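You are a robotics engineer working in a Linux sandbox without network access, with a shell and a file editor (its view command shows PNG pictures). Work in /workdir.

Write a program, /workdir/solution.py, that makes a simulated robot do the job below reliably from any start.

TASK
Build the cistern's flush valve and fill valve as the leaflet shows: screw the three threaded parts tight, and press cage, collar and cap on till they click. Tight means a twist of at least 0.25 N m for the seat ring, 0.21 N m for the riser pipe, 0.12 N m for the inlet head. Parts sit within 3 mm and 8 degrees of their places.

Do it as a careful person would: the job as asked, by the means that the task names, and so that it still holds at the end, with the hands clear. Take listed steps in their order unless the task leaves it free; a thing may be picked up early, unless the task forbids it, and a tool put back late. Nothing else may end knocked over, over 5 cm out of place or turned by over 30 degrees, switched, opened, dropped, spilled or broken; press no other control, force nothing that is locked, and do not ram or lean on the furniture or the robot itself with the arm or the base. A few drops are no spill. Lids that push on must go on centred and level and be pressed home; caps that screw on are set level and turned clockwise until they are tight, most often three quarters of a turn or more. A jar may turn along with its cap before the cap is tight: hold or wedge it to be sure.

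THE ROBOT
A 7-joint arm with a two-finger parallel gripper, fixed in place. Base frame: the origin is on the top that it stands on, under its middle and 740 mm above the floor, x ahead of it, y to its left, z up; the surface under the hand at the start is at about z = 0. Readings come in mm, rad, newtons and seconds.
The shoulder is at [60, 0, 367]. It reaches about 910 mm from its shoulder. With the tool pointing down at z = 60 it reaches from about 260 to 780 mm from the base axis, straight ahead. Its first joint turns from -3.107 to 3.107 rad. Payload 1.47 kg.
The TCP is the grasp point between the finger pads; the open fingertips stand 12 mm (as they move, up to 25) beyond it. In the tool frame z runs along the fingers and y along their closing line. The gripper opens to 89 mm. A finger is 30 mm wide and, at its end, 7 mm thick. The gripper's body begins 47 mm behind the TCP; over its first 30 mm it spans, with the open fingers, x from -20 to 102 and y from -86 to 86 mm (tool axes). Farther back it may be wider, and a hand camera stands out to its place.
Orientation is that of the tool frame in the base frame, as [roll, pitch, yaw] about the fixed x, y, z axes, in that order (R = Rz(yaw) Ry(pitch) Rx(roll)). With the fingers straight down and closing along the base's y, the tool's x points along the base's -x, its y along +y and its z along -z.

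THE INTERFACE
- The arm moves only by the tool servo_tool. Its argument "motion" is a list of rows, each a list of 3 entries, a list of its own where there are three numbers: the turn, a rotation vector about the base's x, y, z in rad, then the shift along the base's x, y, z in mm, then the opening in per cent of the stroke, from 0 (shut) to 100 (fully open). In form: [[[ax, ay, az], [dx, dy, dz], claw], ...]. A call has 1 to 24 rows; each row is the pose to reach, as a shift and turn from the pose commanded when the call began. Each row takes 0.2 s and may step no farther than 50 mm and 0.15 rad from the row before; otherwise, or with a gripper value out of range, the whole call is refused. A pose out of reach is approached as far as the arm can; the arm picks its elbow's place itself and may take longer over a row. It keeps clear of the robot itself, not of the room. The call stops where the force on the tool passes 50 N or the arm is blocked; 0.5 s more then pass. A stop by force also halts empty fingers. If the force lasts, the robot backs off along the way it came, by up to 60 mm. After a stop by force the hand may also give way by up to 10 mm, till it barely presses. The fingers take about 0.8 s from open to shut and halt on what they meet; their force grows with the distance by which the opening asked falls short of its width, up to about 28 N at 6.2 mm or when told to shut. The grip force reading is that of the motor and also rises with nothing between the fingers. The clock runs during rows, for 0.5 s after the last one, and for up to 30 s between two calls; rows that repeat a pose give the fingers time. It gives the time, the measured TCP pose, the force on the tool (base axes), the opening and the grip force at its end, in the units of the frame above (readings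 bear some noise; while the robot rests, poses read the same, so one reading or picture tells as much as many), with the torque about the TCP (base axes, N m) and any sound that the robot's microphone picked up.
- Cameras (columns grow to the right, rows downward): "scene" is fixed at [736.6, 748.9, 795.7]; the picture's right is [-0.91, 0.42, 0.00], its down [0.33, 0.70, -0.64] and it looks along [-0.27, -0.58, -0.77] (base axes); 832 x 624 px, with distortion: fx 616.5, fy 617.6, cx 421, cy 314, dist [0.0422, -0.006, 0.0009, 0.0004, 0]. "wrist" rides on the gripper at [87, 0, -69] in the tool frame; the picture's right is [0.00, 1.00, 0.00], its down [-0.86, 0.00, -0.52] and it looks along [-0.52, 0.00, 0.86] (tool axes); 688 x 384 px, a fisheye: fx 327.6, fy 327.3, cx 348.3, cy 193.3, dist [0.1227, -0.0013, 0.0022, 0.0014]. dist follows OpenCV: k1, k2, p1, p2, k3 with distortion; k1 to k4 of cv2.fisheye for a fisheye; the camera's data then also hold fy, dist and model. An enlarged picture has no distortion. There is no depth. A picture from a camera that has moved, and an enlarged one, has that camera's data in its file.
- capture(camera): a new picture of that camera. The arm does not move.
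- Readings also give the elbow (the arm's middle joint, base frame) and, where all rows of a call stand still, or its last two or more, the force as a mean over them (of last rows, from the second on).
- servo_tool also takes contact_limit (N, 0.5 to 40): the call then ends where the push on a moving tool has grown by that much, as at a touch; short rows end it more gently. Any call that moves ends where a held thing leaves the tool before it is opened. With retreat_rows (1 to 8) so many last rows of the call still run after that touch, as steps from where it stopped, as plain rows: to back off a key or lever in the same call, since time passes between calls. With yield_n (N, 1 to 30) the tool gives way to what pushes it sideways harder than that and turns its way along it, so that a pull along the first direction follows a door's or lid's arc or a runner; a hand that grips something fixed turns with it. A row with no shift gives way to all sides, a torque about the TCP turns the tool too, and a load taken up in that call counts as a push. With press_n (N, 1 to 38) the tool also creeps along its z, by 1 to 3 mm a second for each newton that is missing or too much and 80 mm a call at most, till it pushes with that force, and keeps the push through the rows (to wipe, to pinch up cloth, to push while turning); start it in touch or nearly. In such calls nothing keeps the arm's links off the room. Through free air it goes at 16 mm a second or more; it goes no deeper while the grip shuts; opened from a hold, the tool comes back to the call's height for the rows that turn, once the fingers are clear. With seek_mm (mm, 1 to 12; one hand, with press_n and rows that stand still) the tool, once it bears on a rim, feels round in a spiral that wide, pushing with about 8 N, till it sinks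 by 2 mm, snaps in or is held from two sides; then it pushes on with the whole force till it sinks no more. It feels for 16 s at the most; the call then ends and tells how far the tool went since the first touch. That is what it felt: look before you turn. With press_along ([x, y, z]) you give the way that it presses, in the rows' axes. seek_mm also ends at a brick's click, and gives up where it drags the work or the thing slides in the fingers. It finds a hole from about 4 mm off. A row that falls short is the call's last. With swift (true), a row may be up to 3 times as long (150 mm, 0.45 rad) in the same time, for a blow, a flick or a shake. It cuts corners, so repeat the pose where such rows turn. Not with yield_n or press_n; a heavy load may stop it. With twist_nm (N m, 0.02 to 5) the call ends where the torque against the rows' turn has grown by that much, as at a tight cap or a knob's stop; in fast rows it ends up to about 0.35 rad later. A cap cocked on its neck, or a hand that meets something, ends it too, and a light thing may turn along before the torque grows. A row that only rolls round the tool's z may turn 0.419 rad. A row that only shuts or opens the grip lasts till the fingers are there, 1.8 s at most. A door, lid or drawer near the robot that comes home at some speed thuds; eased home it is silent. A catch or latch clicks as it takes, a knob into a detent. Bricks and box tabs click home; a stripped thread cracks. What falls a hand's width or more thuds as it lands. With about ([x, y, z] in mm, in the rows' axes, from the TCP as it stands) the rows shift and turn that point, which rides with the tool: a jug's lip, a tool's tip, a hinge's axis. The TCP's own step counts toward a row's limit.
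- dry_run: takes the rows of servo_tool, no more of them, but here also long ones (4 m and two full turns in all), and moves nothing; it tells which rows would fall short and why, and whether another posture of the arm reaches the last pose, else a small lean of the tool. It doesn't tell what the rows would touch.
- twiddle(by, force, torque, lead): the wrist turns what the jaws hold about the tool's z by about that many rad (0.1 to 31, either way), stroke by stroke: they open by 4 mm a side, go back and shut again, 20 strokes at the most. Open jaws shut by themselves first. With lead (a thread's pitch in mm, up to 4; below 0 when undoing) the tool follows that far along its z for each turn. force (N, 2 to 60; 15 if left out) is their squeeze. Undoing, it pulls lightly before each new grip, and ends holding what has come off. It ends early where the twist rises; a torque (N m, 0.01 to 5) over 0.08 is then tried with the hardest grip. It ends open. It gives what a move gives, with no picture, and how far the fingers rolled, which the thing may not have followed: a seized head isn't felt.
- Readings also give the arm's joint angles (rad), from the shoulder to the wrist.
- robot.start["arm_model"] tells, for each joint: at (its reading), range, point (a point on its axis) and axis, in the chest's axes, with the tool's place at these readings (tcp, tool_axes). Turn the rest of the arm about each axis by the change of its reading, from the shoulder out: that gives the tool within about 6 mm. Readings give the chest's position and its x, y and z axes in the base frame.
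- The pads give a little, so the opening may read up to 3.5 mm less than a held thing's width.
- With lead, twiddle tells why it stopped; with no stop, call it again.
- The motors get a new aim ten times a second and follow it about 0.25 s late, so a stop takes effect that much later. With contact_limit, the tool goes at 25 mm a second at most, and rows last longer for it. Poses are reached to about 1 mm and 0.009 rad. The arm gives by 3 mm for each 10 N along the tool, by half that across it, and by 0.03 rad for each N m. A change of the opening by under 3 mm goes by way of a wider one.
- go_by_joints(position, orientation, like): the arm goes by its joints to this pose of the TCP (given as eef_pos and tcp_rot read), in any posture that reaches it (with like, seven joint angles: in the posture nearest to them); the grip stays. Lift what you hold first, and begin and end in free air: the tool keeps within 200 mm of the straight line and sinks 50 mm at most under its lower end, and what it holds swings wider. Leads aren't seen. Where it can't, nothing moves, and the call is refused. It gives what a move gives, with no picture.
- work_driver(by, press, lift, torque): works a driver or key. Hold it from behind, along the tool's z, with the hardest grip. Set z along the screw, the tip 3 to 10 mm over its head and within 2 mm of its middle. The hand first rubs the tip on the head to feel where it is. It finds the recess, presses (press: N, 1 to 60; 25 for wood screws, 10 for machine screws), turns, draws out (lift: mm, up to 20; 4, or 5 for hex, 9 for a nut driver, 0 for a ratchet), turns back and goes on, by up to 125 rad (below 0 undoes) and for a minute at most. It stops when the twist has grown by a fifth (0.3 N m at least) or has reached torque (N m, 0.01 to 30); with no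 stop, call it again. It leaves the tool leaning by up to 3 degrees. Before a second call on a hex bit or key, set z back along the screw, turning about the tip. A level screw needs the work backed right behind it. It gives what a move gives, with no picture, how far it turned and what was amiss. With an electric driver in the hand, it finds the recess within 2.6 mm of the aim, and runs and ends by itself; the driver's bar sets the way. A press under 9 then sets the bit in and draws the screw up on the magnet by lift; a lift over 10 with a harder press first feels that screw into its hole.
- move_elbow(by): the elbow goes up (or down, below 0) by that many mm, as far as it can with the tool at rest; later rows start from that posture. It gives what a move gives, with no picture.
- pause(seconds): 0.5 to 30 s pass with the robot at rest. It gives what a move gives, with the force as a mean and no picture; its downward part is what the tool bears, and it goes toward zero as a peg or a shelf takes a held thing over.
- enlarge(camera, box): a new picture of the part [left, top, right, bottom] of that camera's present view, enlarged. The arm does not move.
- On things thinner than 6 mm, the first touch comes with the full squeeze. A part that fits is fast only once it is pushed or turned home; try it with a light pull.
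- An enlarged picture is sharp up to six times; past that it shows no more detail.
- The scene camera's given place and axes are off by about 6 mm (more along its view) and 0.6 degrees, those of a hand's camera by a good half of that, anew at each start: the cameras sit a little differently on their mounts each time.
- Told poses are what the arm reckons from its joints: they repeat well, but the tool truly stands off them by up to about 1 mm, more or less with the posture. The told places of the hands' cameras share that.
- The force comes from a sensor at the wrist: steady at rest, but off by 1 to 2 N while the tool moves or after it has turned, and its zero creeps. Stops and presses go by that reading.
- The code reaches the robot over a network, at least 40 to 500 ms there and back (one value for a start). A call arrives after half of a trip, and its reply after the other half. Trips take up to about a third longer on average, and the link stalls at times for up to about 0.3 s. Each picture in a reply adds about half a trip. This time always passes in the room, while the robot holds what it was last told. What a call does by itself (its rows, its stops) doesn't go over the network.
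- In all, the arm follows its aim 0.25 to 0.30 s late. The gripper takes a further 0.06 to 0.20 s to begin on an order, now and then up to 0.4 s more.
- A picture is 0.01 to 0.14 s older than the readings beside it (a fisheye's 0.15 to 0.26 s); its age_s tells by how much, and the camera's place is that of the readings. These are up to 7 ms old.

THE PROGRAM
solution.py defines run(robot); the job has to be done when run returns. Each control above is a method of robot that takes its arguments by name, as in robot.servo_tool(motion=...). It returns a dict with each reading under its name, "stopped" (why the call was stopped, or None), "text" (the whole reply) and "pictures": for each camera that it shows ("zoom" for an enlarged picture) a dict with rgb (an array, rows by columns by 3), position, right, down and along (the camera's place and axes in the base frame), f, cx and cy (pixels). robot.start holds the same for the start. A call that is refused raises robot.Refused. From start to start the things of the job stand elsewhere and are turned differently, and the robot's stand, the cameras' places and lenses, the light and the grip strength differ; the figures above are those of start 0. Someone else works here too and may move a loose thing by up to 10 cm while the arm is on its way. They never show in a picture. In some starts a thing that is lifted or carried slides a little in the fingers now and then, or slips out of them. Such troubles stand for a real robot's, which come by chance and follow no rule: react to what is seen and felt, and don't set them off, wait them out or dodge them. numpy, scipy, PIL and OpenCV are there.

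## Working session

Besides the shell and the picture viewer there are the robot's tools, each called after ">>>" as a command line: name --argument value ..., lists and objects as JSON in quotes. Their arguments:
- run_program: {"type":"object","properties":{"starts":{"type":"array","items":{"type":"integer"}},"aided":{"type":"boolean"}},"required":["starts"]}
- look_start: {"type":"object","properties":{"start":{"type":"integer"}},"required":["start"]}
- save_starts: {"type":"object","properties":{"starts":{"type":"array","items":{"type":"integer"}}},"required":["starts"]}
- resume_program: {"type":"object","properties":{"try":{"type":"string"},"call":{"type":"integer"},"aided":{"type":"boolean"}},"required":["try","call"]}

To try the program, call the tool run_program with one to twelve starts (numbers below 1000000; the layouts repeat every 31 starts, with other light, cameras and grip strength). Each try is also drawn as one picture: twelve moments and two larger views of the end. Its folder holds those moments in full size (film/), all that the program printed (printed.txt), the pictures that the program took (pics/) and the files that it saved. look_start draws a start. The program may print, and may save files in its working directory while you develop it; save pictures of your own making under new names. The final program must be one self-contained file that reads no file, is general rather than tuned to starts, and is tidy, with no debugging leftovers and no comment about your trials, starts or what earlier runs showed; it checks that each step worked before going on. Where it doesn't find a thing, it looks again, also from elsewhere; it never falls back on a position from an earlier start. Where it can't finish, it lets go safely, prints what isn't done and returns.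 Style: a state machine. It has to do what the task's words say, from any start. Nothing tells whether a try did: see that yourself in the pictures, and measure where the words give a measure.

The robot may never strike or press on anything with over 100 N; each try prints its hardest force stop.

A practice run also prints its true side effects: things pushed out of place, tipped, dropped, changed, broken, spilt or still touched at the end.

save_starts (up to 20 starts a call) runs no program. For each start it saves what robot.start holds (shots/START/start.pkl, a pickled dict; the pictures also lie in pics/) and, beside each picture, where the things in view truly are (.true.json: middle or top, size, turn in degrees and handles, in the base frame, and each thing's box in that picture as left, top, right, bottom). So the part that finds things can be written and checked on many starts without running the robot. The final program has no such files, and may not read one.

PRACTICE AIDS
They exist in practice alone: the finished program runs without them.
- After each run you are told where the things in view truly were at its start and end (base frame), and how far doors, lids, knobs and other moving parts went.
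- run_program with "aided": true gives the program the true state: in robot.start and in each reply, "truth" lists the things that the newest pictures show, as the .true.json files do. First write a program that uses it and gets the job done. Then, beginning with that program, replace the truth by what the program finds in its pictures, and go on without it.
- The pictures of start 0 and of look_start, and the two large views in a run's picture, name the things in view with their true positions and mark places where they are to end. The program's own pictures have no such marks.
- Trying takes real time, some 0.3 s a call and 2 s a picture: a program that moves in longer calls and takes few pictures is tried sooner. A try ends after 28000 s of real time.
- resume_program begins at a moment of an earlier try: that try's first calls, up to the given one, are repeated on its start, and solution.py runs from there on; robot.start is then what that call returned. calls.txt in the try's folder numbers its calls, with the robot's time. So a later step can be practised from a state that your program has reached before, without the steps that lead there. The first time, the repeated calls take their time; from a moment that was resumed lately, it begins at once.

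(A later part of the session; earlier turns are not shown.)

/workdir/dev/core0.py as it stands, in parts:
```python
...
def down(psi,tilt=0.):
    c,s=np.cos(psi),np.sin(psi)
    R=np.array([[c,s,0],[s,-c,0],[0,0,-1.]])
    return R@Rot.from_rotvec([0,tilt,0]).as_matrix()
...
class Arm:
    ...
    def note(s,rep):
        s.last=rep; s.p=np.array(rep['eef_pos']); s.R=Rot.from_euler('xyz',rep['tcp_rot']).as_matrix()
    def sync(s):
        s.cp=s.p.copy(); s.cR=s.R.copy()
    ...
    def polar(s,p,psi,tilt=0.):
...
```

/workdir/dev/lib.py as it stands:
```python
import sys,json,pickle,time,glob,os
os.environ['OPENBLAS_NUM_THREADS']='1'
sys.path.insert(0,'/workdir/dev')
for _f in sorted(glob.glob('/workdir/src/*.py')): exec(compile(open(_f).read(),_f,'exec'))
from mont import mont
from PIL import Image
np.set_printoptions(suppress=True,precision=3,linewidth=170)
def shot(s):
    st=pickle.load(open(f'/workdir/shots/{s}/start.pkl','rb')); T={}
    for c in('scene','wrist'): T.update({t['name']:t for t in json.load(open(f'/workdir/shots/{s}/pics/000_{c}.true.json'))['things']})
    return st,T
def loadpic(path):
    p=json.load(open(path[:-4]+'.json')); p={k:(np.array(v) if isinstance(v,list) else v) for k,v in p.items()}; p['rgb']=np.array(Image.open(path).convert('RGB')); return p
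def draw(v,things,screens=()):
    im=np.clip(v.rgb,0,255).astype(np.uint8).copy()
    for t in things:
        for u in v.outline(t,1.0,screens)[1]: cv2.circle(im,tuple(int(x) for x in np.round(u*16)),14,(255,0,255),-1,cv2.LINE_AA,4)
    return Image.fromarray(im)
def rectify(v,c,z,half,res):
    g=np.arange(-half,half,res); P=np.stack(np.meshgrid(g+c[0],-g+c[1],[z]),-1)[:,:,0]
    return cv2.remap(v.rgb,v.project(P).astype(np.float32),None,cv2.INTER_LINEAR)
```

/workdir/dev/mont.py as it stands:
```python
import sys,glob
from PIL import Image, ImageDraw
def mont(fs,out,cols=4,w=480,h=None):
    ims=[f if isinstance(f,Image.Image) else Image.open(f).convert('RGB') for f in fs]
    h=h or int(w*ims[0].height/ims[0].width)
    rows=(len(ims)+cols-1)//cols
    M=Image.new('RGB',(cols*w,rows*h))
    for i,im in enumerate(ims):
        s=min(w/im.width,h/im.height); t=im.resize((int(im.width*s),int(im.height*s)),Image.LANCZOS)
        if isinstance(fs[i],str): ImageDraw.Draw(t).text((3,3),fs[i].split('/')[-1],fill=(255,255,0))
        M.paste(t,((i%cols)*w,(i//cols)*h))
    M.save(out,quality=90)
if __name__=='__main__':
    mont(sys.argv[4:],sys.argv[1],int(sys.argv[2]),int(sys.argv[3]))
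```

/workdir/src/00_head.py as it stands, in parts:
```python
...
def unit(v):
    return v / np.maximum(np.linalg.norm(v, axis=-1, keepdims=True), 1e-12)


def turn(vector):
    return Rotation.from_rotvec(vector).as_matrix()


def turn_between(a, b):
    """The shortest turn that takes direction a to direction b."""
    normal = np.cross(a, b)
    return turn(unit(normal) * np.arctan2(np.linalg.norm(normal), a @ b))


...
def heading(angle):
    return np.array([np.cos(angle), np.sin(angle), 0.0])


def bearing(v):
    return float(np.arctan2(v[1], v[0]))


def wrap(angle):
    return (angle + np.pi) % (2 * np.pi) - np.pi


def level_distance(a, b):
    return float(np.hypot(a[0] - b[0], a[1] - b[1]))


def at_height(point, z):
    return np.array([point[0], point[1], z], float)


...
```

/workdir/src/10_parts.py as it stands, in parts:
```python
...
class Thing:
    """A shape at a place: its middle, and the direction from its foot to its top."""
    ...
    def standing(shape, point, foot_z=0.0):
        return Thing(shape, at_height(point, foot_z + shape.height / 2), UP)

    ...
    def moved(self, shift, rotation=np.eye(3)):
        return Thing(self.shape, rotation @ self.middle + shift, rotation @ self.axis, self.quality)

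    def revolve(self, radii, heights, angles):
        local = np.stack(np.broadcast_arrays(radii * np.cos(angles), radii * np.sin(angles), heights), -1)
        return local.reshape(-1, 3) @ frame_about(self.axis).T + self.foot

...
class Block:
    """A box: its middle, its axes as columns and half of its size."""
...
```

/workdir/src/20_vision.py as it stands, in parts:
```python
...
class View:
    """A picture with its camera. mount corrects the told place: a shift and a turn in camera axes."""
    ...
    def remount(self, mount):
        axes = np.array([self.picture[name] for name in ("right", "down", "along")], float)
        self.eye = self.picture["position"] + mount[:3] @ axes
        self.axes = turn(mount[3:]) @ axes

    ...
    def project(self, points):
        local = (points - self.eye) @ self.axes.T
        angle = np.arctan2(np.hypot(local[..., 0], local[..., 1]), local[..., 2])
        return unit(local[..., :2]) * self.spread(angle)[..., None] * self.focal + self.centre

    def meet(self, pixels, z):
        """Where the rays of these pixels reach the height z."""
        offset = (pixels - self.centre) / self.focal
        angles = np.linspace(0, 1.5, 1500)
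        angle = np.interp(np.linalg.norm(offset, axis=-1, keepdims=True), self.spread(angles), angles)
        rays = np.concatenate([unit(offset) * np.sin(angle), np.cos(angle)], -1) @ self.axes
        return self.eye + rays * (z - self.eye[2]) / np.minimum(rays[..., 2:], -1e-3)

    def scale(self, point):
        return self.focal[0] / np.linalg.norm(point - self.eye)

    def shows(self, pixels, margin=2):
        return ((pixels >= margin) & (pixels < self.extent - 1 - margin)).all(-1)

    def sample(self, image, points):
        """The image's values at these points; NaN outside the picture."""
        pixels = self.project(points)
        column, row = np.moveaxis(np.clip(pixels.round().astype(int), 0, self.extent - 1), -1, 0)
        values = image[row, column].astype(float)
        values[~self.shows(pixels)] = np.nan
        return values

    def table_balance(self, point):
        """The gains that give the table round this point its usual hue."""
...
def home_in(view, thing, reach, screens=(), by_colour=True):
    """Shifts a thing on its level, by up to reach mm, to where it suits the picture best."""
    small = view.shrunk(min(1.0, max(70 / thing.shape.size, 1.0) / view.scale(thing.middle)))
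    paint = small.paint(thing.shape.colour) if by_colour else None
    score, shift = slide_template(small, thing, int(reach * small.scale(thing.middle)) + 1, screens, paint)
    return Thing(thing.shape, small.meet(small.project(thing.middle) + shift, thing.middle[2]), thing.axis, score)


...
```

View /workdir/v/m.jpg

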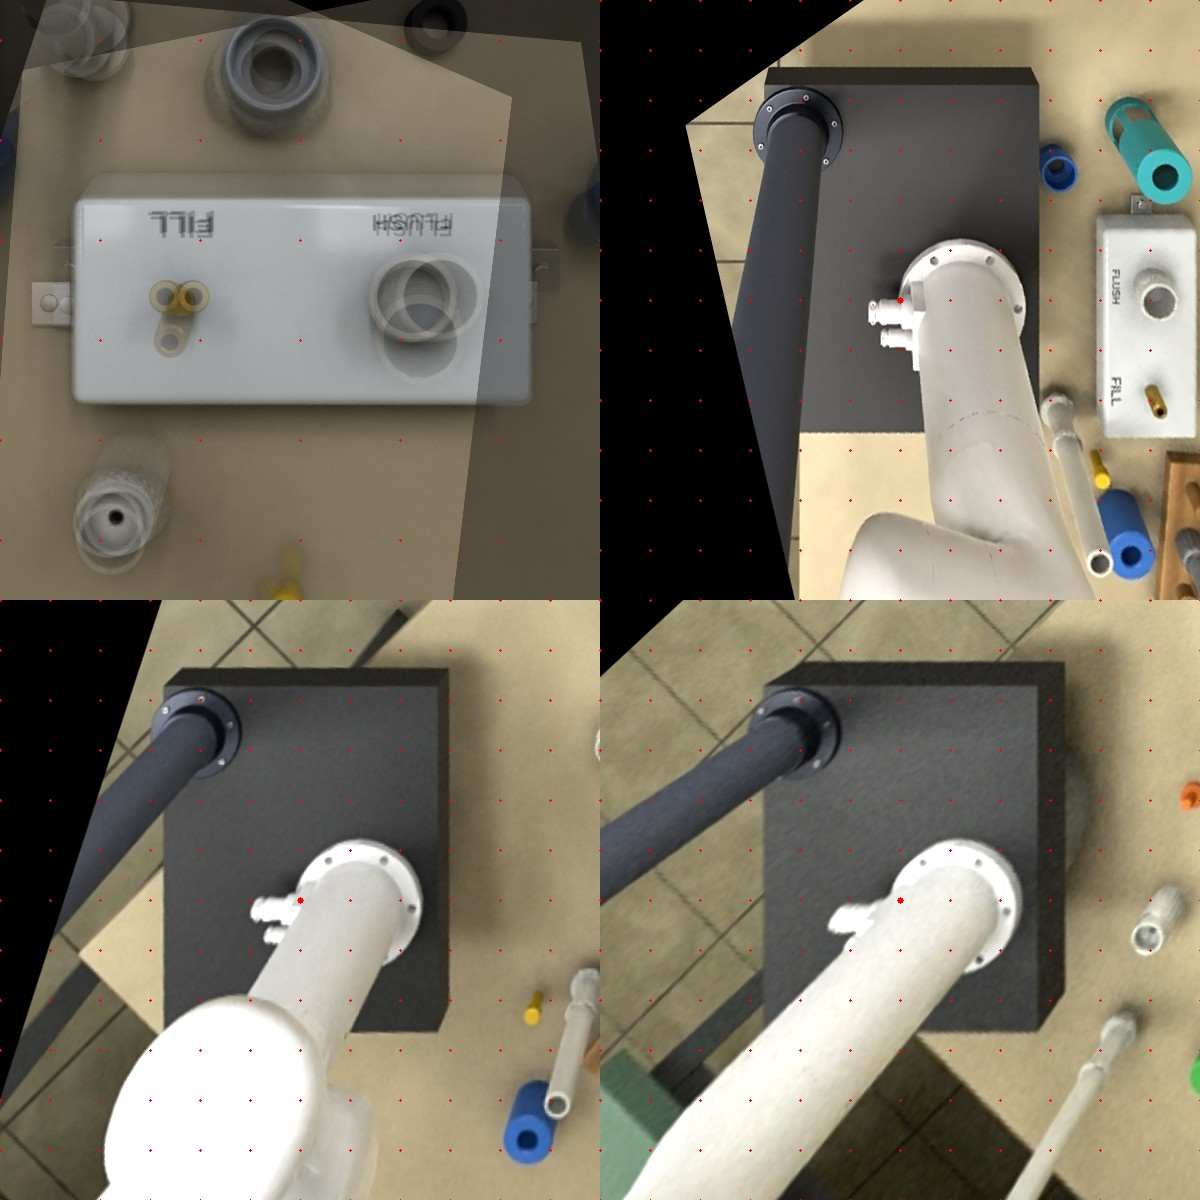

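```bash
cd /workdir
cat > dev/e4.py <<'EOF'
def run(robot):
    A=Arm(robot)
    def rel(d,rv=(0,0,0),n=1,hold=0,**kw):
        rows=[[(np.array(rv)*min(i,n)/n).tolist(),(np.array(d,float)*min(i,n)/n).tolist(),100] for i in range(1,n+1+hold)]
        r=robot.servo_tool(motion=rows,**kw); A.note(r); return r
    for P,ps in(([355,-280,200],0.3),([520,-100,200],-1.5)):
        P=np.array(P,float); R=down(ps); A.polar(P,ps)
        def show(t): print(t,(A.p-P).round(1),(Rot.from_matrix(A.R@R.T).as_rotvec()*1000).round(0),A.last['clock'],A.last['ft_force'])
        show('arrive'); A.note(robot.pause(seconds=1)); show('pause')
        for i in range(4):
            rel(P-A.p,Rot.from_matrix(R@A.R.T).as_rotvec()); show('fix')
        for i in range(4): rel([0,0,-5],n=1); show('down5')
        for i in range(3): rel([0,0,-20],n=5,contact_limit=4); show('down20')
        for i in range(4): rel([0.3,0,0],n=1); show('x.3')
        for i in range(2): rel([0,0,0],n=1); show('zero')
        rel([0,0,80],n=2); A.sync()
    A.polar([400,0,250],0)
    def reach(r,z,rl,lean):
        R=Rot.from_rotvec([0,-lean,0]).as_matrix()@down(rl); rv=Rot.from_matrix(R@A.cR.T).as_rotvec().tolist()
        t=robot.dry_run(motion=[[rv,(np.array([60+r,0,z+60])-A.cp).tolist(),60],[rv,(np.array([60+r,0,z])-A.cp).tolist(),60]])['text']
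        return t
    seen=set()
    for rl in (0,1.57,2.7):
        for z in (30,230):
            for lean in (0,-.25,-.5):
                o=[]
                for r in (110,135,160,185,210):
                    t=reach(r,z,rl,lean); o.append('ok' if 'every' in t else t.split('(')[1].split(';')[0][4:22]+t.split('short by')[1][:5])
                    k=t.split(';')[0][-25:]
                    if k not in seen: seen.add(k); print(t)
                print(rl,z,lean,o)
    for rl in (0,2.9):
        for lean in (0,.35,.7):
            print(rl,lean,[r for r in (700,715,730,770,790,810,825,835) if 'every' in reach(r,30,rl,lean)])
EOF
cat dev/core0.py dev/e4.py > solution.py
```

```text
(no output)
```

>>> run_program --starts '[30]' --aided true

```text
start 30: the program ran to its end; ended at 109 s after 180 calls; force stops 0; side effects: none; picture: runs/008_start30/film.png
truly, at the start (base frame, mm): outlet gasket middle [558.0, -406.0, 4.0], turned 97.0 degrees; flush seal middle [505.0, -109.0, 4.0], turned -149.0 degrees; overflow tube middle [188.0, -142.0, 75.0], turned -8.0 degrees; flush float middle [679.0, -306.0, 13.0], turned -130.0 degrees; inlet washer middle [381.0, -131.0, 4.0], turned -106.0 degrees; fill float middle [118.0, -205.0, 22.0], turned -91.0 degrees; inlet filter middle [292.0, -436.0, 15.0], turned -34.0 degrees; diaphragm middle [-177.0, -441.0, 8.0], turned -121.0 degrees; seat ring middle [286.0, -160.0, 14.0], turned 150.0 degrees; guide cage middle [605.0, -75.0, 47.0], turned 26.0 degrees; overflow collar middle [471.0, -233.0, 14.0], turned -104.0 degrees; riser pipe middle [-24.0, -343.0, 81.0], turned -165.0 degrees; inlet head middle [207.0, -389.0, 19.0], turned 159.0 degrees; head cap middle [48.0, -472.0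, 11.0], turned 173.0 degrees; leaflet middle [322.0, -620.0, 133.0], turned 176.0 degrees; peg block middle [-24.0, -343.0, 20.0], turned -165.0 degrees
truly, at the end (base frame, mm): outlet gasket middle [558.0, -406.0, 4.0], turned 97.0 degrees; flush seal middle [505.0, -109.0, 4.0], turned -149.0 degrees; overflow tube middle [188.0, -142.0, 75.0], turned -8.0 degrees; flush float middle [679.0, -306.0, 13.0], turned -130.0 degrees; inlet washer middle [381.0, -131.0, 4.0], turned -106.0 degrees; fill float middle [118.0, -205.0, 22.0], turned -91.0 degrees; inlet filter middle [292.0, -436.0, 15.0], turned -34.0 degrees; seat ring middle [286.0, -160.0, 14.0], turned 150.0 degrees; guide cage middle [605.0, -75.0, 47.0], turned 26.0 degrees; overflow collar middle [471.0, -233.0, 14.0], turned -104.0 degrees; inlet head middle [207.0, -389.0, 19.0], turned 159.0 degrees; head cap middle [48.0, -472.0, 11.0], turned 173.0 degrees

down20 [ -0.1  -0.6 -39.4] [-2. -8. -3.] 46.4 [0.1, 0.2, -0.2]
down20 [ -0.5  -0.4 -59.5] [-4. -6. -3.] 48.2 [-0.2, 0.0, -0.1]
down20 [  0.2  -0.7 -79.3] [-2. -8. -3.] 50.1 [0.2, 0.0, 0.1]
x.3 [ -0.1  -0.6 -79.5] [-2. -8. -3.] 51.2 [0.0, 0.0, 0.2]
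x.3 [ -0.1  -0.6 -79.5] [-2. -8. -3.] 52.2 [0.2, -0.1, 0.1]
x.3 [  1.6  -0.4 -79.7] [-2. -8. -3.] 53.3 [0.1, 0.2, 0.2]
x.3 [  1.4  -0.4 -79.7] [-2. -8. -3.] 54.4 [0.1, 0.1, 0.0]
zero [  1.4  -0.4 -79.8] [-2. -8. -3.] 55.5 [0.2, 0.0, 0.0]
zero [  1.4  -0.4 -79.7] [-2. -8. -3.] 56.5 [0.2, 0.2, -0.1]
would fall short: row 1, 2 (row 1: joint 4 at its end (1 is at the shoulder); short by 79.0 mm and 0.0 rad; no clear posture reaches the last pose from here; it does with the tool turned by [-0.367, 0.367, 0.0] rad about the base axes)
every row is in reach
0 30 0 ['1: joint 4 at its  79.0', '1: joint 4 at its  54.0', '1: joint 4 at its  23.0', 'ok', 'ok']
would fall short: row 2 (row 2: the arm would meet the robot's body; short by 44.0 mm and 0.0 rad; no clear posture reaches the last pose from here; it does with the tool turned by [-0.175, 0.192, 0.052] rad about the base axes)
0 30 -0.25 ['2: the arm would m 44.0', 'ok', 'ok', 'ok', 'ok']
0 30 -0.5 ['ok', 'ok', 'ok', 'ok', 'ok']
0 230 0 ['1: the arm would m 16.0', 'ok', 'ok', 'ok', 'ok']
0 230 -0.25 ['ok', 'ok', 'ok', 'ok', 'ok']
0 230 -0.5 ['ok', 'ok', 'ok', 'ok', 'ok']
1.57 30 0 ['1: joint 4 at its  78.0', '1: joint 4 at its  55.0', '1: joint 4 at its  16.0', 'ok', 'ok']
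1.57 30 -0.25 ['1: the arm would m 39.0', '1: the arm would m 11.0', 'ok', 'ok', 'ok']
1.57 30 -0.5 ['1: the arm would m 35.0', 'ok', 'ok', 'ok', 'ok']
1.57 230 0 ['1: the arm would m 39.0', '1: the arm would m 21.0', 'ok', 'ok', 'ok']
1.57 230 -0.25 ['1: the arm would m 29.0', 'ok', 'ok', 'ok', 'ok']
1.57 230 -0.5 ['1: the arm would m 12.0', 'ok', 'ok', 'ok', 'ok']
2.7 30 0 ['1: joint 4 at its  79.0', '1: the arm would m 58.0', '1: the arm would m 22.0', 'ok', 'ok']
2.7 30 -0.25 ['1: the arm would m 14.0', '2: the arm would m 57.0', 'ok', 'ok', 'ok']
2.7 30 -0.5 ['1: the arm would m 11.0', 'ok', 'ok', 'ok', 'ok']
2.7 230 0 ['1: the arm would m 25.0', '1: the arm would m 9.0 ', 'ok', 'ok', 'ok']
2.7 230 -0.25 ['1: the arm would m 10.0', 'ok', 'ok', 'ok', 'ok']
2.7 230 -0.5 ['ok', 'ok', 'ok', 'ok', 'ok']
0 0 [700, 715]
0 0.35 [700, 715, 730, 770, 790]
0 0.7 [700, 715, 730, 770, 790, 810, 825, 835]
2.9 0 [700, 715]
2.9 0.35 [700, 715, 730, 770, 790]
2.9 0.7 [700, 715, 730, 770, 790, 810, 825, 835]
```

```bash
cd /workdir && cat runs/008_start30/printed.txt | cut -c1-260
```

```text
arrive [-0.2  0.5 -0.1] [-0.  2.  2.] 6.6 [0.0, 0.7, 0.0]
pause [-0.3  0.5  0. ] [-0.  2. -2.] 8.5 [0.1, 0.5, 0.0]
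fix [ 0.6 -0.4 -0.1] [-0.  2. -2.] 9.5 [-0.1, 0.6, 0.1]
fix [-0.1  0.4  0.1] [-0.  2. -2.] 10.6 [0.0, 0.3, 0.2]
fix [-0.1 -0.8  0.2] [-2. -6.  4.] 11.7 [-0.1, 0.4, 0.4]
fix [ 0.5  0.6 -0.1] [5. 2. 3.] 12.8 [0.7, 0.1, 0.1]
down5 [ 0.4  0.1 -5.4] [5. 2. 3.] 13.8 [0.0, 0.2, -0.1]
down5 [  0.    0.7 -10.7] [7. 2. 4.] 14.9 [0.0, 0.4, -0.1]
down5 [  0.    0.7 -15. ] [5. 2. 4.] 16.0 [0.3, 0.7, 0.2]
down5 [  0.    0.8 -20.2] [5. 2. 4.] 17.1 [0.4, 0.4, 0.1]
down20 [  0.3   0.5 -40.3] [7. 2. 3.] 18.9 [-0.4, 0.0, 0.1]
down20 [ -0.1   0.4 -60. ] [7. 2. 3.] 20.8 [-0.1, -0.1, 0.2]
down20 [  0.    0.2 -80.2] [7. 2. 3.] 22.7 [0.0, 0.4, -0.1]
x.3 [  0.    0.2 -80. ] [4. 1. 4.] 23.8 [0.2, 0.0, 0.0]
x.3 [  0.    0.2 -80. ] [4. 1. 4.] 24.8 [0.0, -0.1, 0.0]
x.3 [  1.3   0.4 -80.2] [4. 1. 4.] 25.9 [0.0, -0.1, -0.1]
x.3 [  1.2   0.3 -80.1] [4. 1. 4.] 27.0 [0.2, 0.0, -0.1]
zero [  1.2   0.3 -80.1] [4. 1. 4.] 28.1 [0.0, 0.1, -0.1]
zero [  1.2   0.3 -80.1] [4. 1. 4.] 29.1 [0.0, 0.0, 0.0]
arrive [0.8 0.2 0.2] [-0.  4. -3.] 34.0 [0.3, 0.0, 0.0]
pause [0.8 0.2 0.1] [ 3. -0. -3.] 35.9 [-0.1, 0.1, -0.2]
fix [ 0.1 -0.7  0.2] [ 3. -0. -3.] 36.9 [-0.2, 0.1, -0.1]
fix [-0.5  0.2  0.3] [-4.  5.  6.] 38.0 [-0.1, 0.0, 0.0]
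fix [ 0.2  0.9 -0.8] [ 4.  1. -3.] 39.1 [0.0, -0.2, 0.0]
fix [ 0.1 -0.5  0.2] [-2. -8. -3.] 40.2 [-0.1, 0.1, -0.1]
down5 [ 0.5 -0.4 -4.9] [-2. -8. -3.] 41.2 [0.0, 0.1, 0.1]
down5 [ 0.3 -0.5 -9.7] [-2. -8. -3.] 42.3 [-0.3, 0.0, -0.1]
down5 [  0.5  -0.7 -14.7] [-2. -8. -3.] 43.4 [0.1, -0.1, 0.1]
down5 [ -0.1  -0.5 -20.1] [-2. -8. -3.] 44.5 [-0.1, -0.5, -0.2]
down20 [ -0.1  -0.6 -39.4] [-2. -8. -3.] 46.4 [0.1, 0.2, -0.2]
down20 [ -0.5  -0.4 -59.5] [-4. -6. -3.] 48.2 [-0.2, 0.0, -0.1]
down20 [  0.2  -0.7 -79.3] [-2. -8. -3.] 50.1 [0.2, 0.0, 0.1]
x.3 [ -0.1  -0.6 -79.5] [-2. -8. -3.] 51.2 [0.0, 0.0, 0.2]
x.3 [ -0.1  -0.6 -79.5] [-2. -8. -3.] 52.2 [0.2, -0.1, 0.1]
x.3 [  1.6  -0.4 -79.7] [-2. -8. -3.] 53.3 [0.1, 0.2, 0.2]
x.3 [  1.4  -0.4 -79.7] [-2. -8. -3.] 54.4 [0.1, 0.1, 0.0]
zero [  1.4  -0.4 -79.8] [-2. -8. -3.] 55.5 [0.2, 0.0, 0.0]
zero [  1.4  -0.4 -79.7] [-2. -8. -3.] 56.5 [0.2, 0.2, -0.1]
would fall short: row 1, 2 (row 1: joint 4 at its end (1 is at the shoulder); short by 79.0 mm and 0.0 rad; no clear posture reaches the last pose from here; it does with the tool turned by [-0.367, 0.367, 0.0] rad about the base axes)
every row is in reach
0 30 0 ['1: joint 4 at its  79.0', '1: joint 4 at its  54.0', '1: joint 4 at its  23.0', 'ok', 'ok']
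would fall short: row 2 (row 2: the arm would meet the robot's body; short by 44.0 mm and 0.0 rad; no clear posture reaches the last pose from here; it does with the tool turned by [-0.175, 0.192, 0.052] rad about the base axes)
0 30 -0.25 ['2: the arm would m 44.0', 'ok', 'ok', 'ok', 'ok']
0 30 -0.5 ['ok', 'ok', 'ok', 'ok', 'ok']
0 230 0 ['1: the arm would m 16.0', 'ok', 'ok', 'ok', 'ok']
0 230 -0.25 ['ok', 'ok', 'ok', 'ok', 'ok']
0 230 -0.5 ['ok', 'ok', 'ok', 'ok', 'ok']
1.57 30 0 ['1: joint 4 at its  78.0', '1: joint 4 at its  55.0', '1: joint 4 at its  16.0', 'ok', 'ok']
1.57 30 -0.25 ['1: the arm would m 39.0', '1: the arm would m 11.0', 'ok', 'ok', 'ok']
1.57 30 -0.5 ['1: the arm would m 35.0', 'ok', 'ok', 'ok', 'ok']
1.57 230 0 ['1: the arm would m 39.0', '1: the arm would m 21.0', 'ok', 'ok', 'ok']
1.57 230 -0.25 ['1: the arm would m 29.0', 'ok', 'ok', 'ok', 'ok']
1.57 230 -0.5 ['1: the arm would m 12.0', 'ok', 'ok', 'ok', 'ok']
2.7 30 0 ['1: joint 4 at its  79.0', '1: the arm would m 58.0', '1: the arm would m 22.0', 'ok', 'ok']
2.7 30 -0.25 ['1: the arm would m 14.0', '2: the arm would m 57.0', 'ok', 'ok', 'ok']
2.7 30 -0.5 ['1: the arm would m 11.0', 'ok', 'ok', 'ok', 'ok']
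2.7 230 0 ['1: the arm would m 25.0', '1: the arm would m 9.0 ', 'ok', 'ok', 'ok']
2.7 230 -0.25 ['1: the arm would m 10.0', 'ok', 'ok', 'ok', 'ok']
2.7 230 -0.5 ['ok', 'ok', 'ok', 'ok', 'ok']
0 0 [700, 715]
0 0.35 [700, 715, 730, 770, 790]
0 0.7 [700, 715, 730, 770, 790, 810, 825, 835]
2.9 0 [700, 715]
2.9 0.35 [700, 715, 730, 770, 790]
2.9 0.7 [700, 715, 730, 770, 790, 810, 825, 835]
```

```bash
cd /workdir
cat > src/30_arm.py <<'EOF'
# ---------------------------------------------------------------------------------------- moving

SHOULDER = np.array([60.0, 0.0, 367.0])
STROKE = 88.8


class Setback(Exception):
    """An action did not work out; the job goes on after a fresh look."""


class Dropped(Setback):
    """The fingers no longer hold their part."""


@dataclass
class Pose:
    position: np.ndarray
    rotation: np.ndarray

    def shifted(self, shift):
        return Pose(self.position + shift, self.rotation)

    def turned(self, rotation, pivot):
        return Pose(pivot + rotation @ (self.position - pivot), rotation @ self.rotation)

    def towards(self, other, share):
        return Pose(self.position + share * (other.position - self.position),
                    turn(share * self.turn_to(other)) @ self.rotation)

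    def turn_to(self, other):
        return Rotation.from_matrix(other.rotation @ self.rotation.T).as_rotvec()

    def to_world(self, thing):
        return thing.moved(self.position, self.rotation)

    def to_tool(self, thing):
        return thing.moved(-self.position @ self.rotation, self.rotation.T)

    @property
    def wrist(self):
        """About where the forearm ends."""
        along = self.rotation[:, 2]
        above = self.position - 247 * along
        return above + 76 * unit(np.cross(np.cross(UP, above - SHOULDER), along))

    @property
    def in_reach(self):
        return 122 < np.linalg.norm(self.wrist - SHOULDER) < 638

    def polar(self):
        """Distance and bearing from the shoulder, height, roll from that bearing, and two leans."""
        swing = Rotation.from_matrix(turn_between(-UP, self.rotation[:, 2]))
        azimuth = bearing(self.position - SHOULDER)
        roll = wrap(bearing(swing.inv().apply(self.rotation[:, 0])) - azimuth)
        leans = (turn(-azimuth * UP) @ swing.as_rotvec())[:2]
        return np.array([level_distance(self.position, SHOULDER), azimuth, self.position[2], roll, *leans])

    @staticmethod
    def from_polar(values):
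        distance, azimuth, z, roll, *leans = values
        return Pose(at_height(SHOULDER + distance * heading(azimuth), z),
                    turn(azimuth * UP) @ turn([*leans, 0.0]) @ facing(roll))


def facing(yaw, pitch=0.0):
    """Fingers down with the camera on the side of yaw, then pitched about their closing line."""
    return np.column_stack([heading(yaw), heading(yaw - np.pi / 2), -UP]) @ turn([0.0, pitch, 0.0])


def tip_depth(width):
    """How far the fingertips stand beyond the TCP; they swing on links 55 mm long."""
    return np.sqrt(55.0 ** 2 - (width / 2 - 9.0) ** 2) - 30.0


def straight(start, goal, step=40.0, turn_step=0.13):
    count = max(np.linalg.norm(goal.position - start.position) / step,
                np.linalg.norm(start.turn_to(goal)) / turn_step)
    return [start.towards(goal, share) for share in np.linspace(0, 1, int(count) + 2)[1:]]


class Arm:
    """Moves the tool, and keeps track of the commanded pose, from which all rows are counted."""

    def __init__(self, robot):
        self.robot, self.reply = robot, robot.start
        self.aim, self.aim_readings = self.pose, 1
        self.claw = min(100.0, 100 * self.opening / STROKE)
        self.held = None
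        self.held_width = 0.0
        self.sounds = ""
        self.at_rest = True

    @property
    def pose(self):
        return Pose(np.array(self.reply["eef_pos"], float),
                    Rotation.from_euler("xyz", self.reply["tcp_rot"]).as_matrix())

    @property
    def opening(self):
        return float(self.reply["opening"])

    @property
    def force(self):
        return np.array(self.reply["ft_force"], float)

    def polar(self):
        """The commanded pose, its roll counted the way round that the last joint is wound."""
        values = self.aim.polar()
        if abs(values[3]) > 2.0 and values[3] * self.reply["joint angles"][6] > 0:
            values[3] -= 2 * np.pi * np.sign(values[3])
        return values

    def call(self, control, **arguments):
        self.reply = getattr(self.robot, control)(**arguments)
        self.sounds += " ".join(line for line in self.reply["text"].splitlines() if line.startswith("sound"))
        self.at_rest = control == "pause"
        return self.reply["stopped"]

    def rest(self):
        if not self.at_rest:
            self.call("pause", seconds=0.5)
            self.check_hold()

    def check_hold(self):
        if self.held and self.opening < max(self.held_width - 14, 4):
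            name, self.held = self.held.shape.name, None
            raise Dropped(f"the {name} slipped out of the fingers")

    def forget_aim(self):
        self.aim, self.aim_readings = self.pose, 0

    def follow(self, poses, **options):
        """Runs through the poses; returns why it stopped early, or None."""
        stopped = None
        for first in range(0, len(poses), 24):
            batch = poses[first:first + 24]
            rows = [[self.aim.turn_to(p).tolist(), (p.position - self.aim.position).tolist(), self.claw]
                    for p in batch]
            stopped = self.call("servo_tool", motion=rows, **options)
            self.aim = batch[-1]
            if "press_n" in options or "yield_n" in options:
                self.forget_aim()
            elif stopped or np.linalg.norm(self.pose.position - self.aim.position) > 16:
                stopped = stopped or "the arm fell short"
                self.forget_aim()
            elif np.linalg.norm(self.force) < 3 and np.linalg.norm(rows[-1][1]) > 8:
                self.aim_readings += 1
                self.aim = self.aim.towards(self.pose, 1 / min(self.aim_readings, 6))
            self.check_hold()
            if stopped:
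                break
        return stopped

    def glide(self, poses):
        stopped = self.follow(poses)
        if stopped:
            raise Setback(f"a free move ended early ({stopped})")

    def move(self, goal, step=30.0):
        self.glide(straight(self.aim, goal, step))

    def rise(self, by, step=20.0):
        self.move(self.aim.shifted(by * UP), step)

    def feel(self, goal, limit, step=5.0):
        """Moves towards the goal till something is touched; tells whether it was."""
        return bool(self.follow(straight(self.aim, goal, step), contact_limit=limit))

    def open_to(self, width):
        self.held = None
        self.claw = float(np.clip(100 * width / STROKE, 0, 100))
        self.follow([self.aim])

    def fingers(self):
        pose, half = self.pose, self.opening / 2
        return [Block(pose.position + pose.rotation @ [0, side * (half + y), tip_depth(self.opening) - z],
                      pose.rotation, size)
                for side in (-1, 1) for y, z, size in ((3.5, 25, (16, 4.2, 26)), (10, 45, (16, 9, 34)))]


EOF
cat > src/40_room.py <<'EOF'
# ---------------------------------------------------------------------------------------- keeping clear

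ROBOT_BODY = [Block(np.array([1.0, 42.0, 50.0]), np.eye(3), (138, 174, 51)),
              Block(np.array([60.0, 0.0, 270.0]), np.eye(3), (55, 55, 170)),
              Block(np.array([-103.0, 168.0, 500.0]), np.eye(3), (30, 30, 500))]
ROLLS = np.radians(np.arange(-150, 151, 15))


def hand_balls(width):
    """Balls (x, y, z, radius) that cover the hand, in the tool's axes."""
    half, tip = width / 2, tip_depth(width)
    balls = [(0, 0, -67, 21), (0, 0, -180, 46), (0, 0, -240, 50), (0, 0, -290, 50), (-47, 0, -102, 22),
             (-47, 0, -127, 22), (93, 0, -79, 22), (70, 0, -96, 13), (50, 0, -110, 13)]
    for side in (-1, 1):
        balls += [(x, side * (half + 3.5), tip - z, 3.7) for x in (-12, -6, 0, 6, 12) for z in (3, 10)]
        balls += [(x, side * (half + 6.5), tip - z, 7) for x in (-9, 0, 9) for z in (18, 28, 40)]
        balls += [(0, side * (half + y), tip - z, 13) for y, z in ((12, 44), (24, 60), (35, 76))]
        balls += [(0, side * 32, -67, 21), (0, side * 24, -95, 31), (0, side * 15, -130, 40)]
    return np.array(balls, float)


def hand_clearances(poses, width, obstacles, held=None):
    """For each pose, the least gap from hand, forearm and held part to the obstacles."""
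    balls = hand_balls(width)
    if held:
        heights = np.linspace(3, held.shape.height - 3, int(held.shape.height / 15) + 2)[:, None]
        skin = held.revolve(held.shape.radius - 3, heights, np.arange(10) * np.pi / 5)
        balls = np.vstack([balls, np.column_stack([skin, np.full(len(skin), 4.0)])])
    centres = []
    for pose in poses:
        wrist = pose.wrist
        bend = np.sqrt(max(325 ** 2 - np.sum((wrist - SHOULDER) ** 2) / 4, 0.0))
        forearm = np.linspace(wrist, (wrist + SHOULDER) / 2 + 0.5 * bend * UP, 7)
        centres.append(np.vstack([balls[:, :3] @ pose.rotation.T + pose.position, forearm]))
    centres, radii = np.array(centres), np.concatenate([balls[:, 3], np.full(7, 52.0)])
    gaps = np.full(len(poses), 150.0)
    for obstacle in obstacles:
        extent = obstacle.shape.size / 2 if isinstance(obstacle, Thing) else np.linalg.norm(obstacle.half)
        near = (np.linalg.norm(centres - obstacle.middle, axis=2) - radii).min(1) - extent < gaps
        if near.any():
            gaps[near] = np.minimum(gaps[near], (obstacle.distance(centres[near]) - radii).min(1))
    return gaps


def lowest_of_hand(pose, width):
    balls = hand_balls(width)
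    return float((balls[:, :3] @ pose.rotation[2] - balls[:, 3]).min() + pose.position[2])


def sweep(start, goal):
    """Poses from one set of polar values to another, slow at both ends and never beyond reach."""
    change = goal - start
    length = np.linalg.norm([change[0], change[1] * max(start[0], goal[0]), change[2]])
    angle = abs(change[1] + change[3]) + np.hypot(*change[4:]) + abs(change[1]) * np.abs([start[4:], goal[4:]]).max()
    count = max(length / 45, angle / 0.14)
    steps = np.array([0.5, *np.ones(int(count)), 0.5] if count > 0.5 else [1.0])
    poses = []
    for share in np.cumsum(steps) / steps.sum():
        values = start + share * change
        while np.linalg.norm(Pose.from_polar(values).wrist - SHOULDER) > 642 and values[0] > 400:
            values[0] -= 2
        poses.append(Pose.from_polar(values))
    return poses


def route(start, goal, width, obstacles, held):
    """Up, across and down again, at the least height that clears everything well."""
    ends = [Pose.from_polar(values) for values in (start, goal)]
    tight = min(10.0, hand_clearances(ends, width, obstacles, held).min() - 2)
    best = None
    for height in np.arange(max(start[2], goal[2]), max(start[2], goal[2], 440) + 1, 25):
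        corners = [start, start.copy(), goal.copy(), goal]
        for corner in corners[1:3]:
            corner[0] += np.clip(230 - corner[0], 0, 0.4 * (height - corner[2]))
            corner[2] = height
        up, across, down = (sweep(a, b) if np.abs(a - b).max() > 1e-6 else [] for a, b in zip(corners, corners[1:]))
        poses = up + across + down or ends[1:]
        gaps = hand_clearances(poses, width, obstacles, held)
        spare = min(gaps.min() - tight, gaps[len(up) + 1:len(up) + len(across) - 2].min(initial=99) - 30)
        if best is None or spare > best[0] + 1:
            best = spare, poses
        if spare >= 0:
            return poses
    return best[1]


def find_panel(view, colour, inside, outside, centres, yaws):
    """Place and turn of a flat thing: its paint shows at the points inside, and not at those outside."""
    paint = cv2.GaussianBlur(view.paint(colour), (0, 0), 1.5)
    weights = np.concatenate([np.full(len(inside), 1 / len(inside)), np.full(len(outside), -1 / len(outside))])
    pattern = np.vstack([inside, outside])
    best = (-np.inf, None, None)
    for step in (5.0, 1.5, None):
        for yaw in yaws:
            scores = np.nan_to_num(view.sample(paint, centres[:, None] + pattern @ turn(yaw * UP).T), nan=0.4) @ weights
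            best = max(best, (scores.max(), centres[scores.argmax()], yaw), key=lambda entry: entry[0])
        if step:
            centres, yaws = best[1] + level_grid(4 * step, step), best[2] + np.arange(-4, 5) * step / 150
    return best


def level_grid(reach, step):
    return np.mgrid[-reach:reach + 0.01:step, -reach:reach + 0.01:step, 0:1].reshape(3, -1).T


def border(half_length, half_width, z=0.0):
    """Points round a level rectangle."""
    run = np.linspace(-0.9, 0.9, 10)
    return np.array([(x * half_length, y * half_width, z)
                     for side in (-1, 1) for t in run for x, y in ((t, side), (side, t))])


EOF
cat > src/50_eyes.py <<'EOF'
# ---------------------------------------------------------------------------------------- cameras

MOUNT_DOUBTS = {"scene": np.array([6, 6, 10, 0.01, 0.01, 0.01]), "wrist": np.array([3.5, 3.5, 4, 0.005, 0.005, 0.005])}


class Cameras:
    """Takes pictures, and knows how each camera truly sits and how it tints."""

    def __init__(self, robot, arm):
        self.robot, self.arm = robot, arm
        self.mounts = {name: np.zeros(6) for name in MOUNT_DOUBTS}
        self.balances = {name: np.ones(3) for name in MOUNT_DOUBTS}
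        self.latest = {}

    def view(self, camera, picture):
        return View(picture, self.mounts[camera], self.balances[camera])

    def wide(self, camera):
        self.arm.rest()
        picture = self.robot.capture(camera=camera)["pictures"][camera]
        self.latest[camera] = picture, self.arm.pose
        return self.view(camera, picture)

    def present(self, camera):
        """The camera where it is now, with an old picture."""
        picture, then = self.latest[camera]
        view, now = self.view(camera, picture), self.arm.pose
        if camera == "wrist":
            change = now.rotation @ then.rotation.T
            view.eye, view.axes = now.position + change @ (view.eye - then.position), view.axes @ change.T
        return view

    def close_up(self, camera, thing, margin):
        """An enlarged picture of the thing and of margin mm round it; None if it is out of view."""
        self.arm.rest()
        view = self.present(camera)
        if not view.shows(view.project(thing.middle)):
            return None
        hull = view.project(thing.revolve(thing.shape.radius, np.array([[0], [thing.shape.height]]), np.arange(12) / 1.9))
        middle = (hull.min(0) + hull.max(0)) / 2
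        half = np.maximum(np.ptp(hull, axis=0) / 2 + margin * view.scale(thing.middle), view.extent[0] / 11)
        box = np.clip([middle - half, middle + half], 0, view.extent).astype(int)
        return self.view(camera, self.robot.enlarge(camera=camera, box=box.ravel().tolist())["pictures"]["zoom"])

    def calibrate(self, camera, sightings, things, doubt):
        """Finds the camera's mount, and the level places of the things, from sightings
        (view, index of the thing, the thing as fitted in that view). Returns the things."""
        marks = [view.project(seen.middle) for view, _, seen in sightings]
        ranges = [np.linalg.norm(seen.middle - view.eye) for view, _, seen in sightings]

        def placed(x):
            return [thing.moved(at_height(x[6 + 2 * i:] * doubt, 0)) for i, thing in enumerate(things)]

        def residuals(x):
            errors = [x]
            for (view, index, _), mark, distance in zip(sightings, marks, ranges):
                view.remount(x[:6] * MOUNT_DOUBTS[camera])
                point = placed(x)[index].middle
                errors += [(view.project(point) - mark) / view.scale(point) / (0.2 + distance / 2000),
                           [(np.linalg.norm(point - view.eye) / distance - 1) / 0.01]]
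            return np.concatenate(errors)

        x = least_squares(residuals, np.zeros(6 + 2 * len(things)), loss="soft_l1", f_scale=2.0).x
        self.mounts[camera] = x[:6] * MOUNT_DOUBTS[camera]
        return placed(x)


EOF
cat > dev/t2.py <<'EOF'
from lib import *
cv2.setNumThreads(1)
def job(s):
    st,T=shot(s); v=View(st['pictures']['scene']); v.balance=v.table_balance(v.meet(v.centre,0)); t0=time.time()
    g=level_grid(700,14)+at_height(SHOULDER,0); g=g[v.shows(v.project(g))]
    q,c,yaw=find_panel(v,'white',np.vstack([border(106,44,30),border(85,25,30)]),border(135,75,20),g,np.arange(0,np.pi,np.pi/18))
    o=f'{s} base {q:.2f} {time.time()-t0:.1f}s'
    sc=[]
    for y in(yaw,yaw+np.pi):
        a=home_in(v,Thing.standing(OUTLET,c-55*heading(y),30),18); b=home_in(v,Thing.standing(INLET,c+60*heading(y),30),18); sc.append((a.quality+b.quality,y,a,b))
    _,yaw,a,b=max(sc,key=lambda x:x[0]); o+=f' {sc[0][0]:.2f} {sc[1][0]:.2f} d{level_distance(a.middle,b.middle):.0f} r{level_distance(a.middle,SHOULDER):.0f},{level_distance(b.middle,SHOULDER):.0f}'
    for sl in (63,):
        R=turn([np.radians(sl),0,0]); ins=np.vstack([border(203,141),border(170,110)])@R.T+[0,0,132]; out=border(222,160)@R.T+[0,0,132]
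        q,lc,ly=find_panel(v,'white',ins,out,c+300*heading(yaw+np.pi/2)+level_grid(200,14),yaw+np.arange(-.6,.61,.1))
        o+=f' leaf {q:.2f} {((lc-c)@turn(yaw*UP))[:2].round()} {np.degrees(ly-yaw):.0f}'
        if 'leaflet' in T: L=T['leaflet']; o+=f" err {((L['centre']-lc)@turn(ly*UP))[:2].round()} {np.degrees(wrap(np.radians(L['yaw'])-ly)):.0f}"
    P=[t for n,t in T.items() if n not in('leaflet','peg block','riser pipe') and not t['tilt']]
    o+=' mingap %.0f'%min(level_distance(p['centre'],q['centre'])-(p['size'][0]+q['size'][0])/2 for i,p in enumerate(P) for q in P[:i])
    return o
from multiprocessing import Pool
for r in Pool(2).imap(job,[int(a) for a in sys.argv[1:]] or range(31)): print(r,flush=True)
EOF
cd dev; python3 t2.py
```

```text
0 base 0.98 3.7s 0.13 0.58 d115 r523,422 leaf 0.78 [-55. 312.] 3 err [ 4. 33.] 1 mingap 68
1 base 0.96 3.2s 0.17 0.81 d119 r401,306 leaf 0.75 [ 37. 318.] -2 mingap 35
2 base 0.84 3.7s 0.17 0.56 d117 r466,374 leaf 0.73 [ 11. 283.] 13 err [-33.   3.] 2 mingap 44
3 base 0.95 3.4s 0.15 0.67 d116 r387,280 leaf 0.77 [-72. 290.] 3 mingap 17
4 base 0.97 3.8s 0.14 0.60 d116 r405,306 leaf 0.84 [ 29. 279.] -1 err [ 9. 43.] 0 mingap 47
5 base 0.91 3.1s 0.17 0.70 d116 r424,332 leaf 0.85 [ 45. 297.] -4 mingap 25
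6 base 0.96 2.2s 0.15 0.80 d115 r223,268 leaf 0.69 [-22. 273.] -8 err [ 6. 26.] 1 mingap 36
7 base 0.85 4.5s 0.17 0.56 d113 r436,327 leaf 0.82 [-63. 292.] 11 err [11. 55.] -0 mingap 25
8 base 0.97 2.7s 0.15 0.65 d119 r500,395 leaf 0.77 [ 76. 313.] 6 err [-6.  6.] 0 mingap 45
9 base 0.99 3.7s 0.14 0.64 d115 r485,390 leaf 0.81 [-35. 282.] -1 err [16. 27.] 0 mingap 54
10 base 0.94 2.2s 0.16 0.78 d116 r482,387 leaf 0.87 [-47. 317.] -3 err [ 8. 21.] 0 mingap 56
11 base 0.93 3.5s 0.18 0.54 d115 r440,337 leaf 0.88 [-61. 306.] 10 err [-14.  37.] 1 mingap 35
12 base 0.99 3.6s 0.15 0.64 d115 r471,376 leaf 0.81 [-60. 271.] -1 err [-5. 25.] 2 mingap 33
13 base 0.95 2.9s 0.15 0.71 d119 r404,308 leaf 0.81 [ 36. 313.] 5 err [-17.   4.] 3 mingap 33
14 base 0.97 4.2s 0.15 0.66 d117 r379,295 leaf 0.81 [-122.  265.] -11 err [-8. 25.] -0 mingap 57
15 base 0.99 1.9s 0.14 0.86 d116 r433,344 leaf 0.76 [-70. 331.] 4 err [ 4. 12.] -0 mingap 37
16 base 0.94 3.3s 0.17 0.53 d113 r503,399 leaf 0.81 [-32. 311.] 2 err [ 7. 34.] 0 mingap 24
17 base 0.97 2.8s 0.13 0.80 d117 r502,403 leaf 0.85 [-28. 290.] 1 err [-1. 21.] -1 mingap 50
18 base 0.94 3.3s 0.72 0.14 d115 r323,400 leaf 0.79 [-24. 325.] -6 mingap 37
19 base 0.99 3.9s 0.13 0.63 d117 r470,375 leaf 0.79 [-93. 282.] -2 err [-10.  15.] 1 mingap 36
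20 base 0.91 3.1s 0.17 0.73 d118 r464,368 leaf 0.83 [-54. 292.] -6 mingap 27
21 base 0.96 4.0s 0.13 0.64 d116 r413,315 leaf 0.89 [ 19. 320.] 1 mingap 36
22 base 0.95 2.9s 0.14 0.70 d116 r363,269 leaf 0.88 [ 27. 297.] 2 err [-1. 32.] 1 mingap 42
23 base 0.99 2.3s 0.14 0.70 d116 r440,349 leaf 0.83 [-27. 334.] -1 err [ 1. 10.] 2 mingap 41
24 base 0.99 2.4s 0.15 0.60 d114 r417,323 leaf 0.80 [-103.  295.] 5 err [ 5. 11.] 2 mingap 29
25 base 0.97 4.2s 0.15 0.64 d114 r562,459 leaf 0.85 [-103.  296.] 8 mingap 36
26 base 0.98 2.7s 0.14 0.57 d115 r488,392 leaf 0.84 [ 17. 319.] -1 err [13. 25.] 0 mingap 40
27 base 0.96 3.7s 0.16 0.73 d115 r474,377 leaf 0.84 [ 86. 266.] -4 mingap 35
28 base 0.92 2.9s 0.15 0.56 d116 r407,334 leaf 0.81 [-117.  286.] 5 err [10. 28.] 0 mingap 8
29 base 0.98 2.0s 0.15 0.85 d114 r437,347 leaf 0.77 [-86. 287.] 7 err [ 2. 25.] 1 mingap 36
30 base 0.96 3.5s 0.18 0.53 d119 r426,357 leaf 0.79 [-32. 331.] -4 err [ -2. -23.] 1 mingap 51
```

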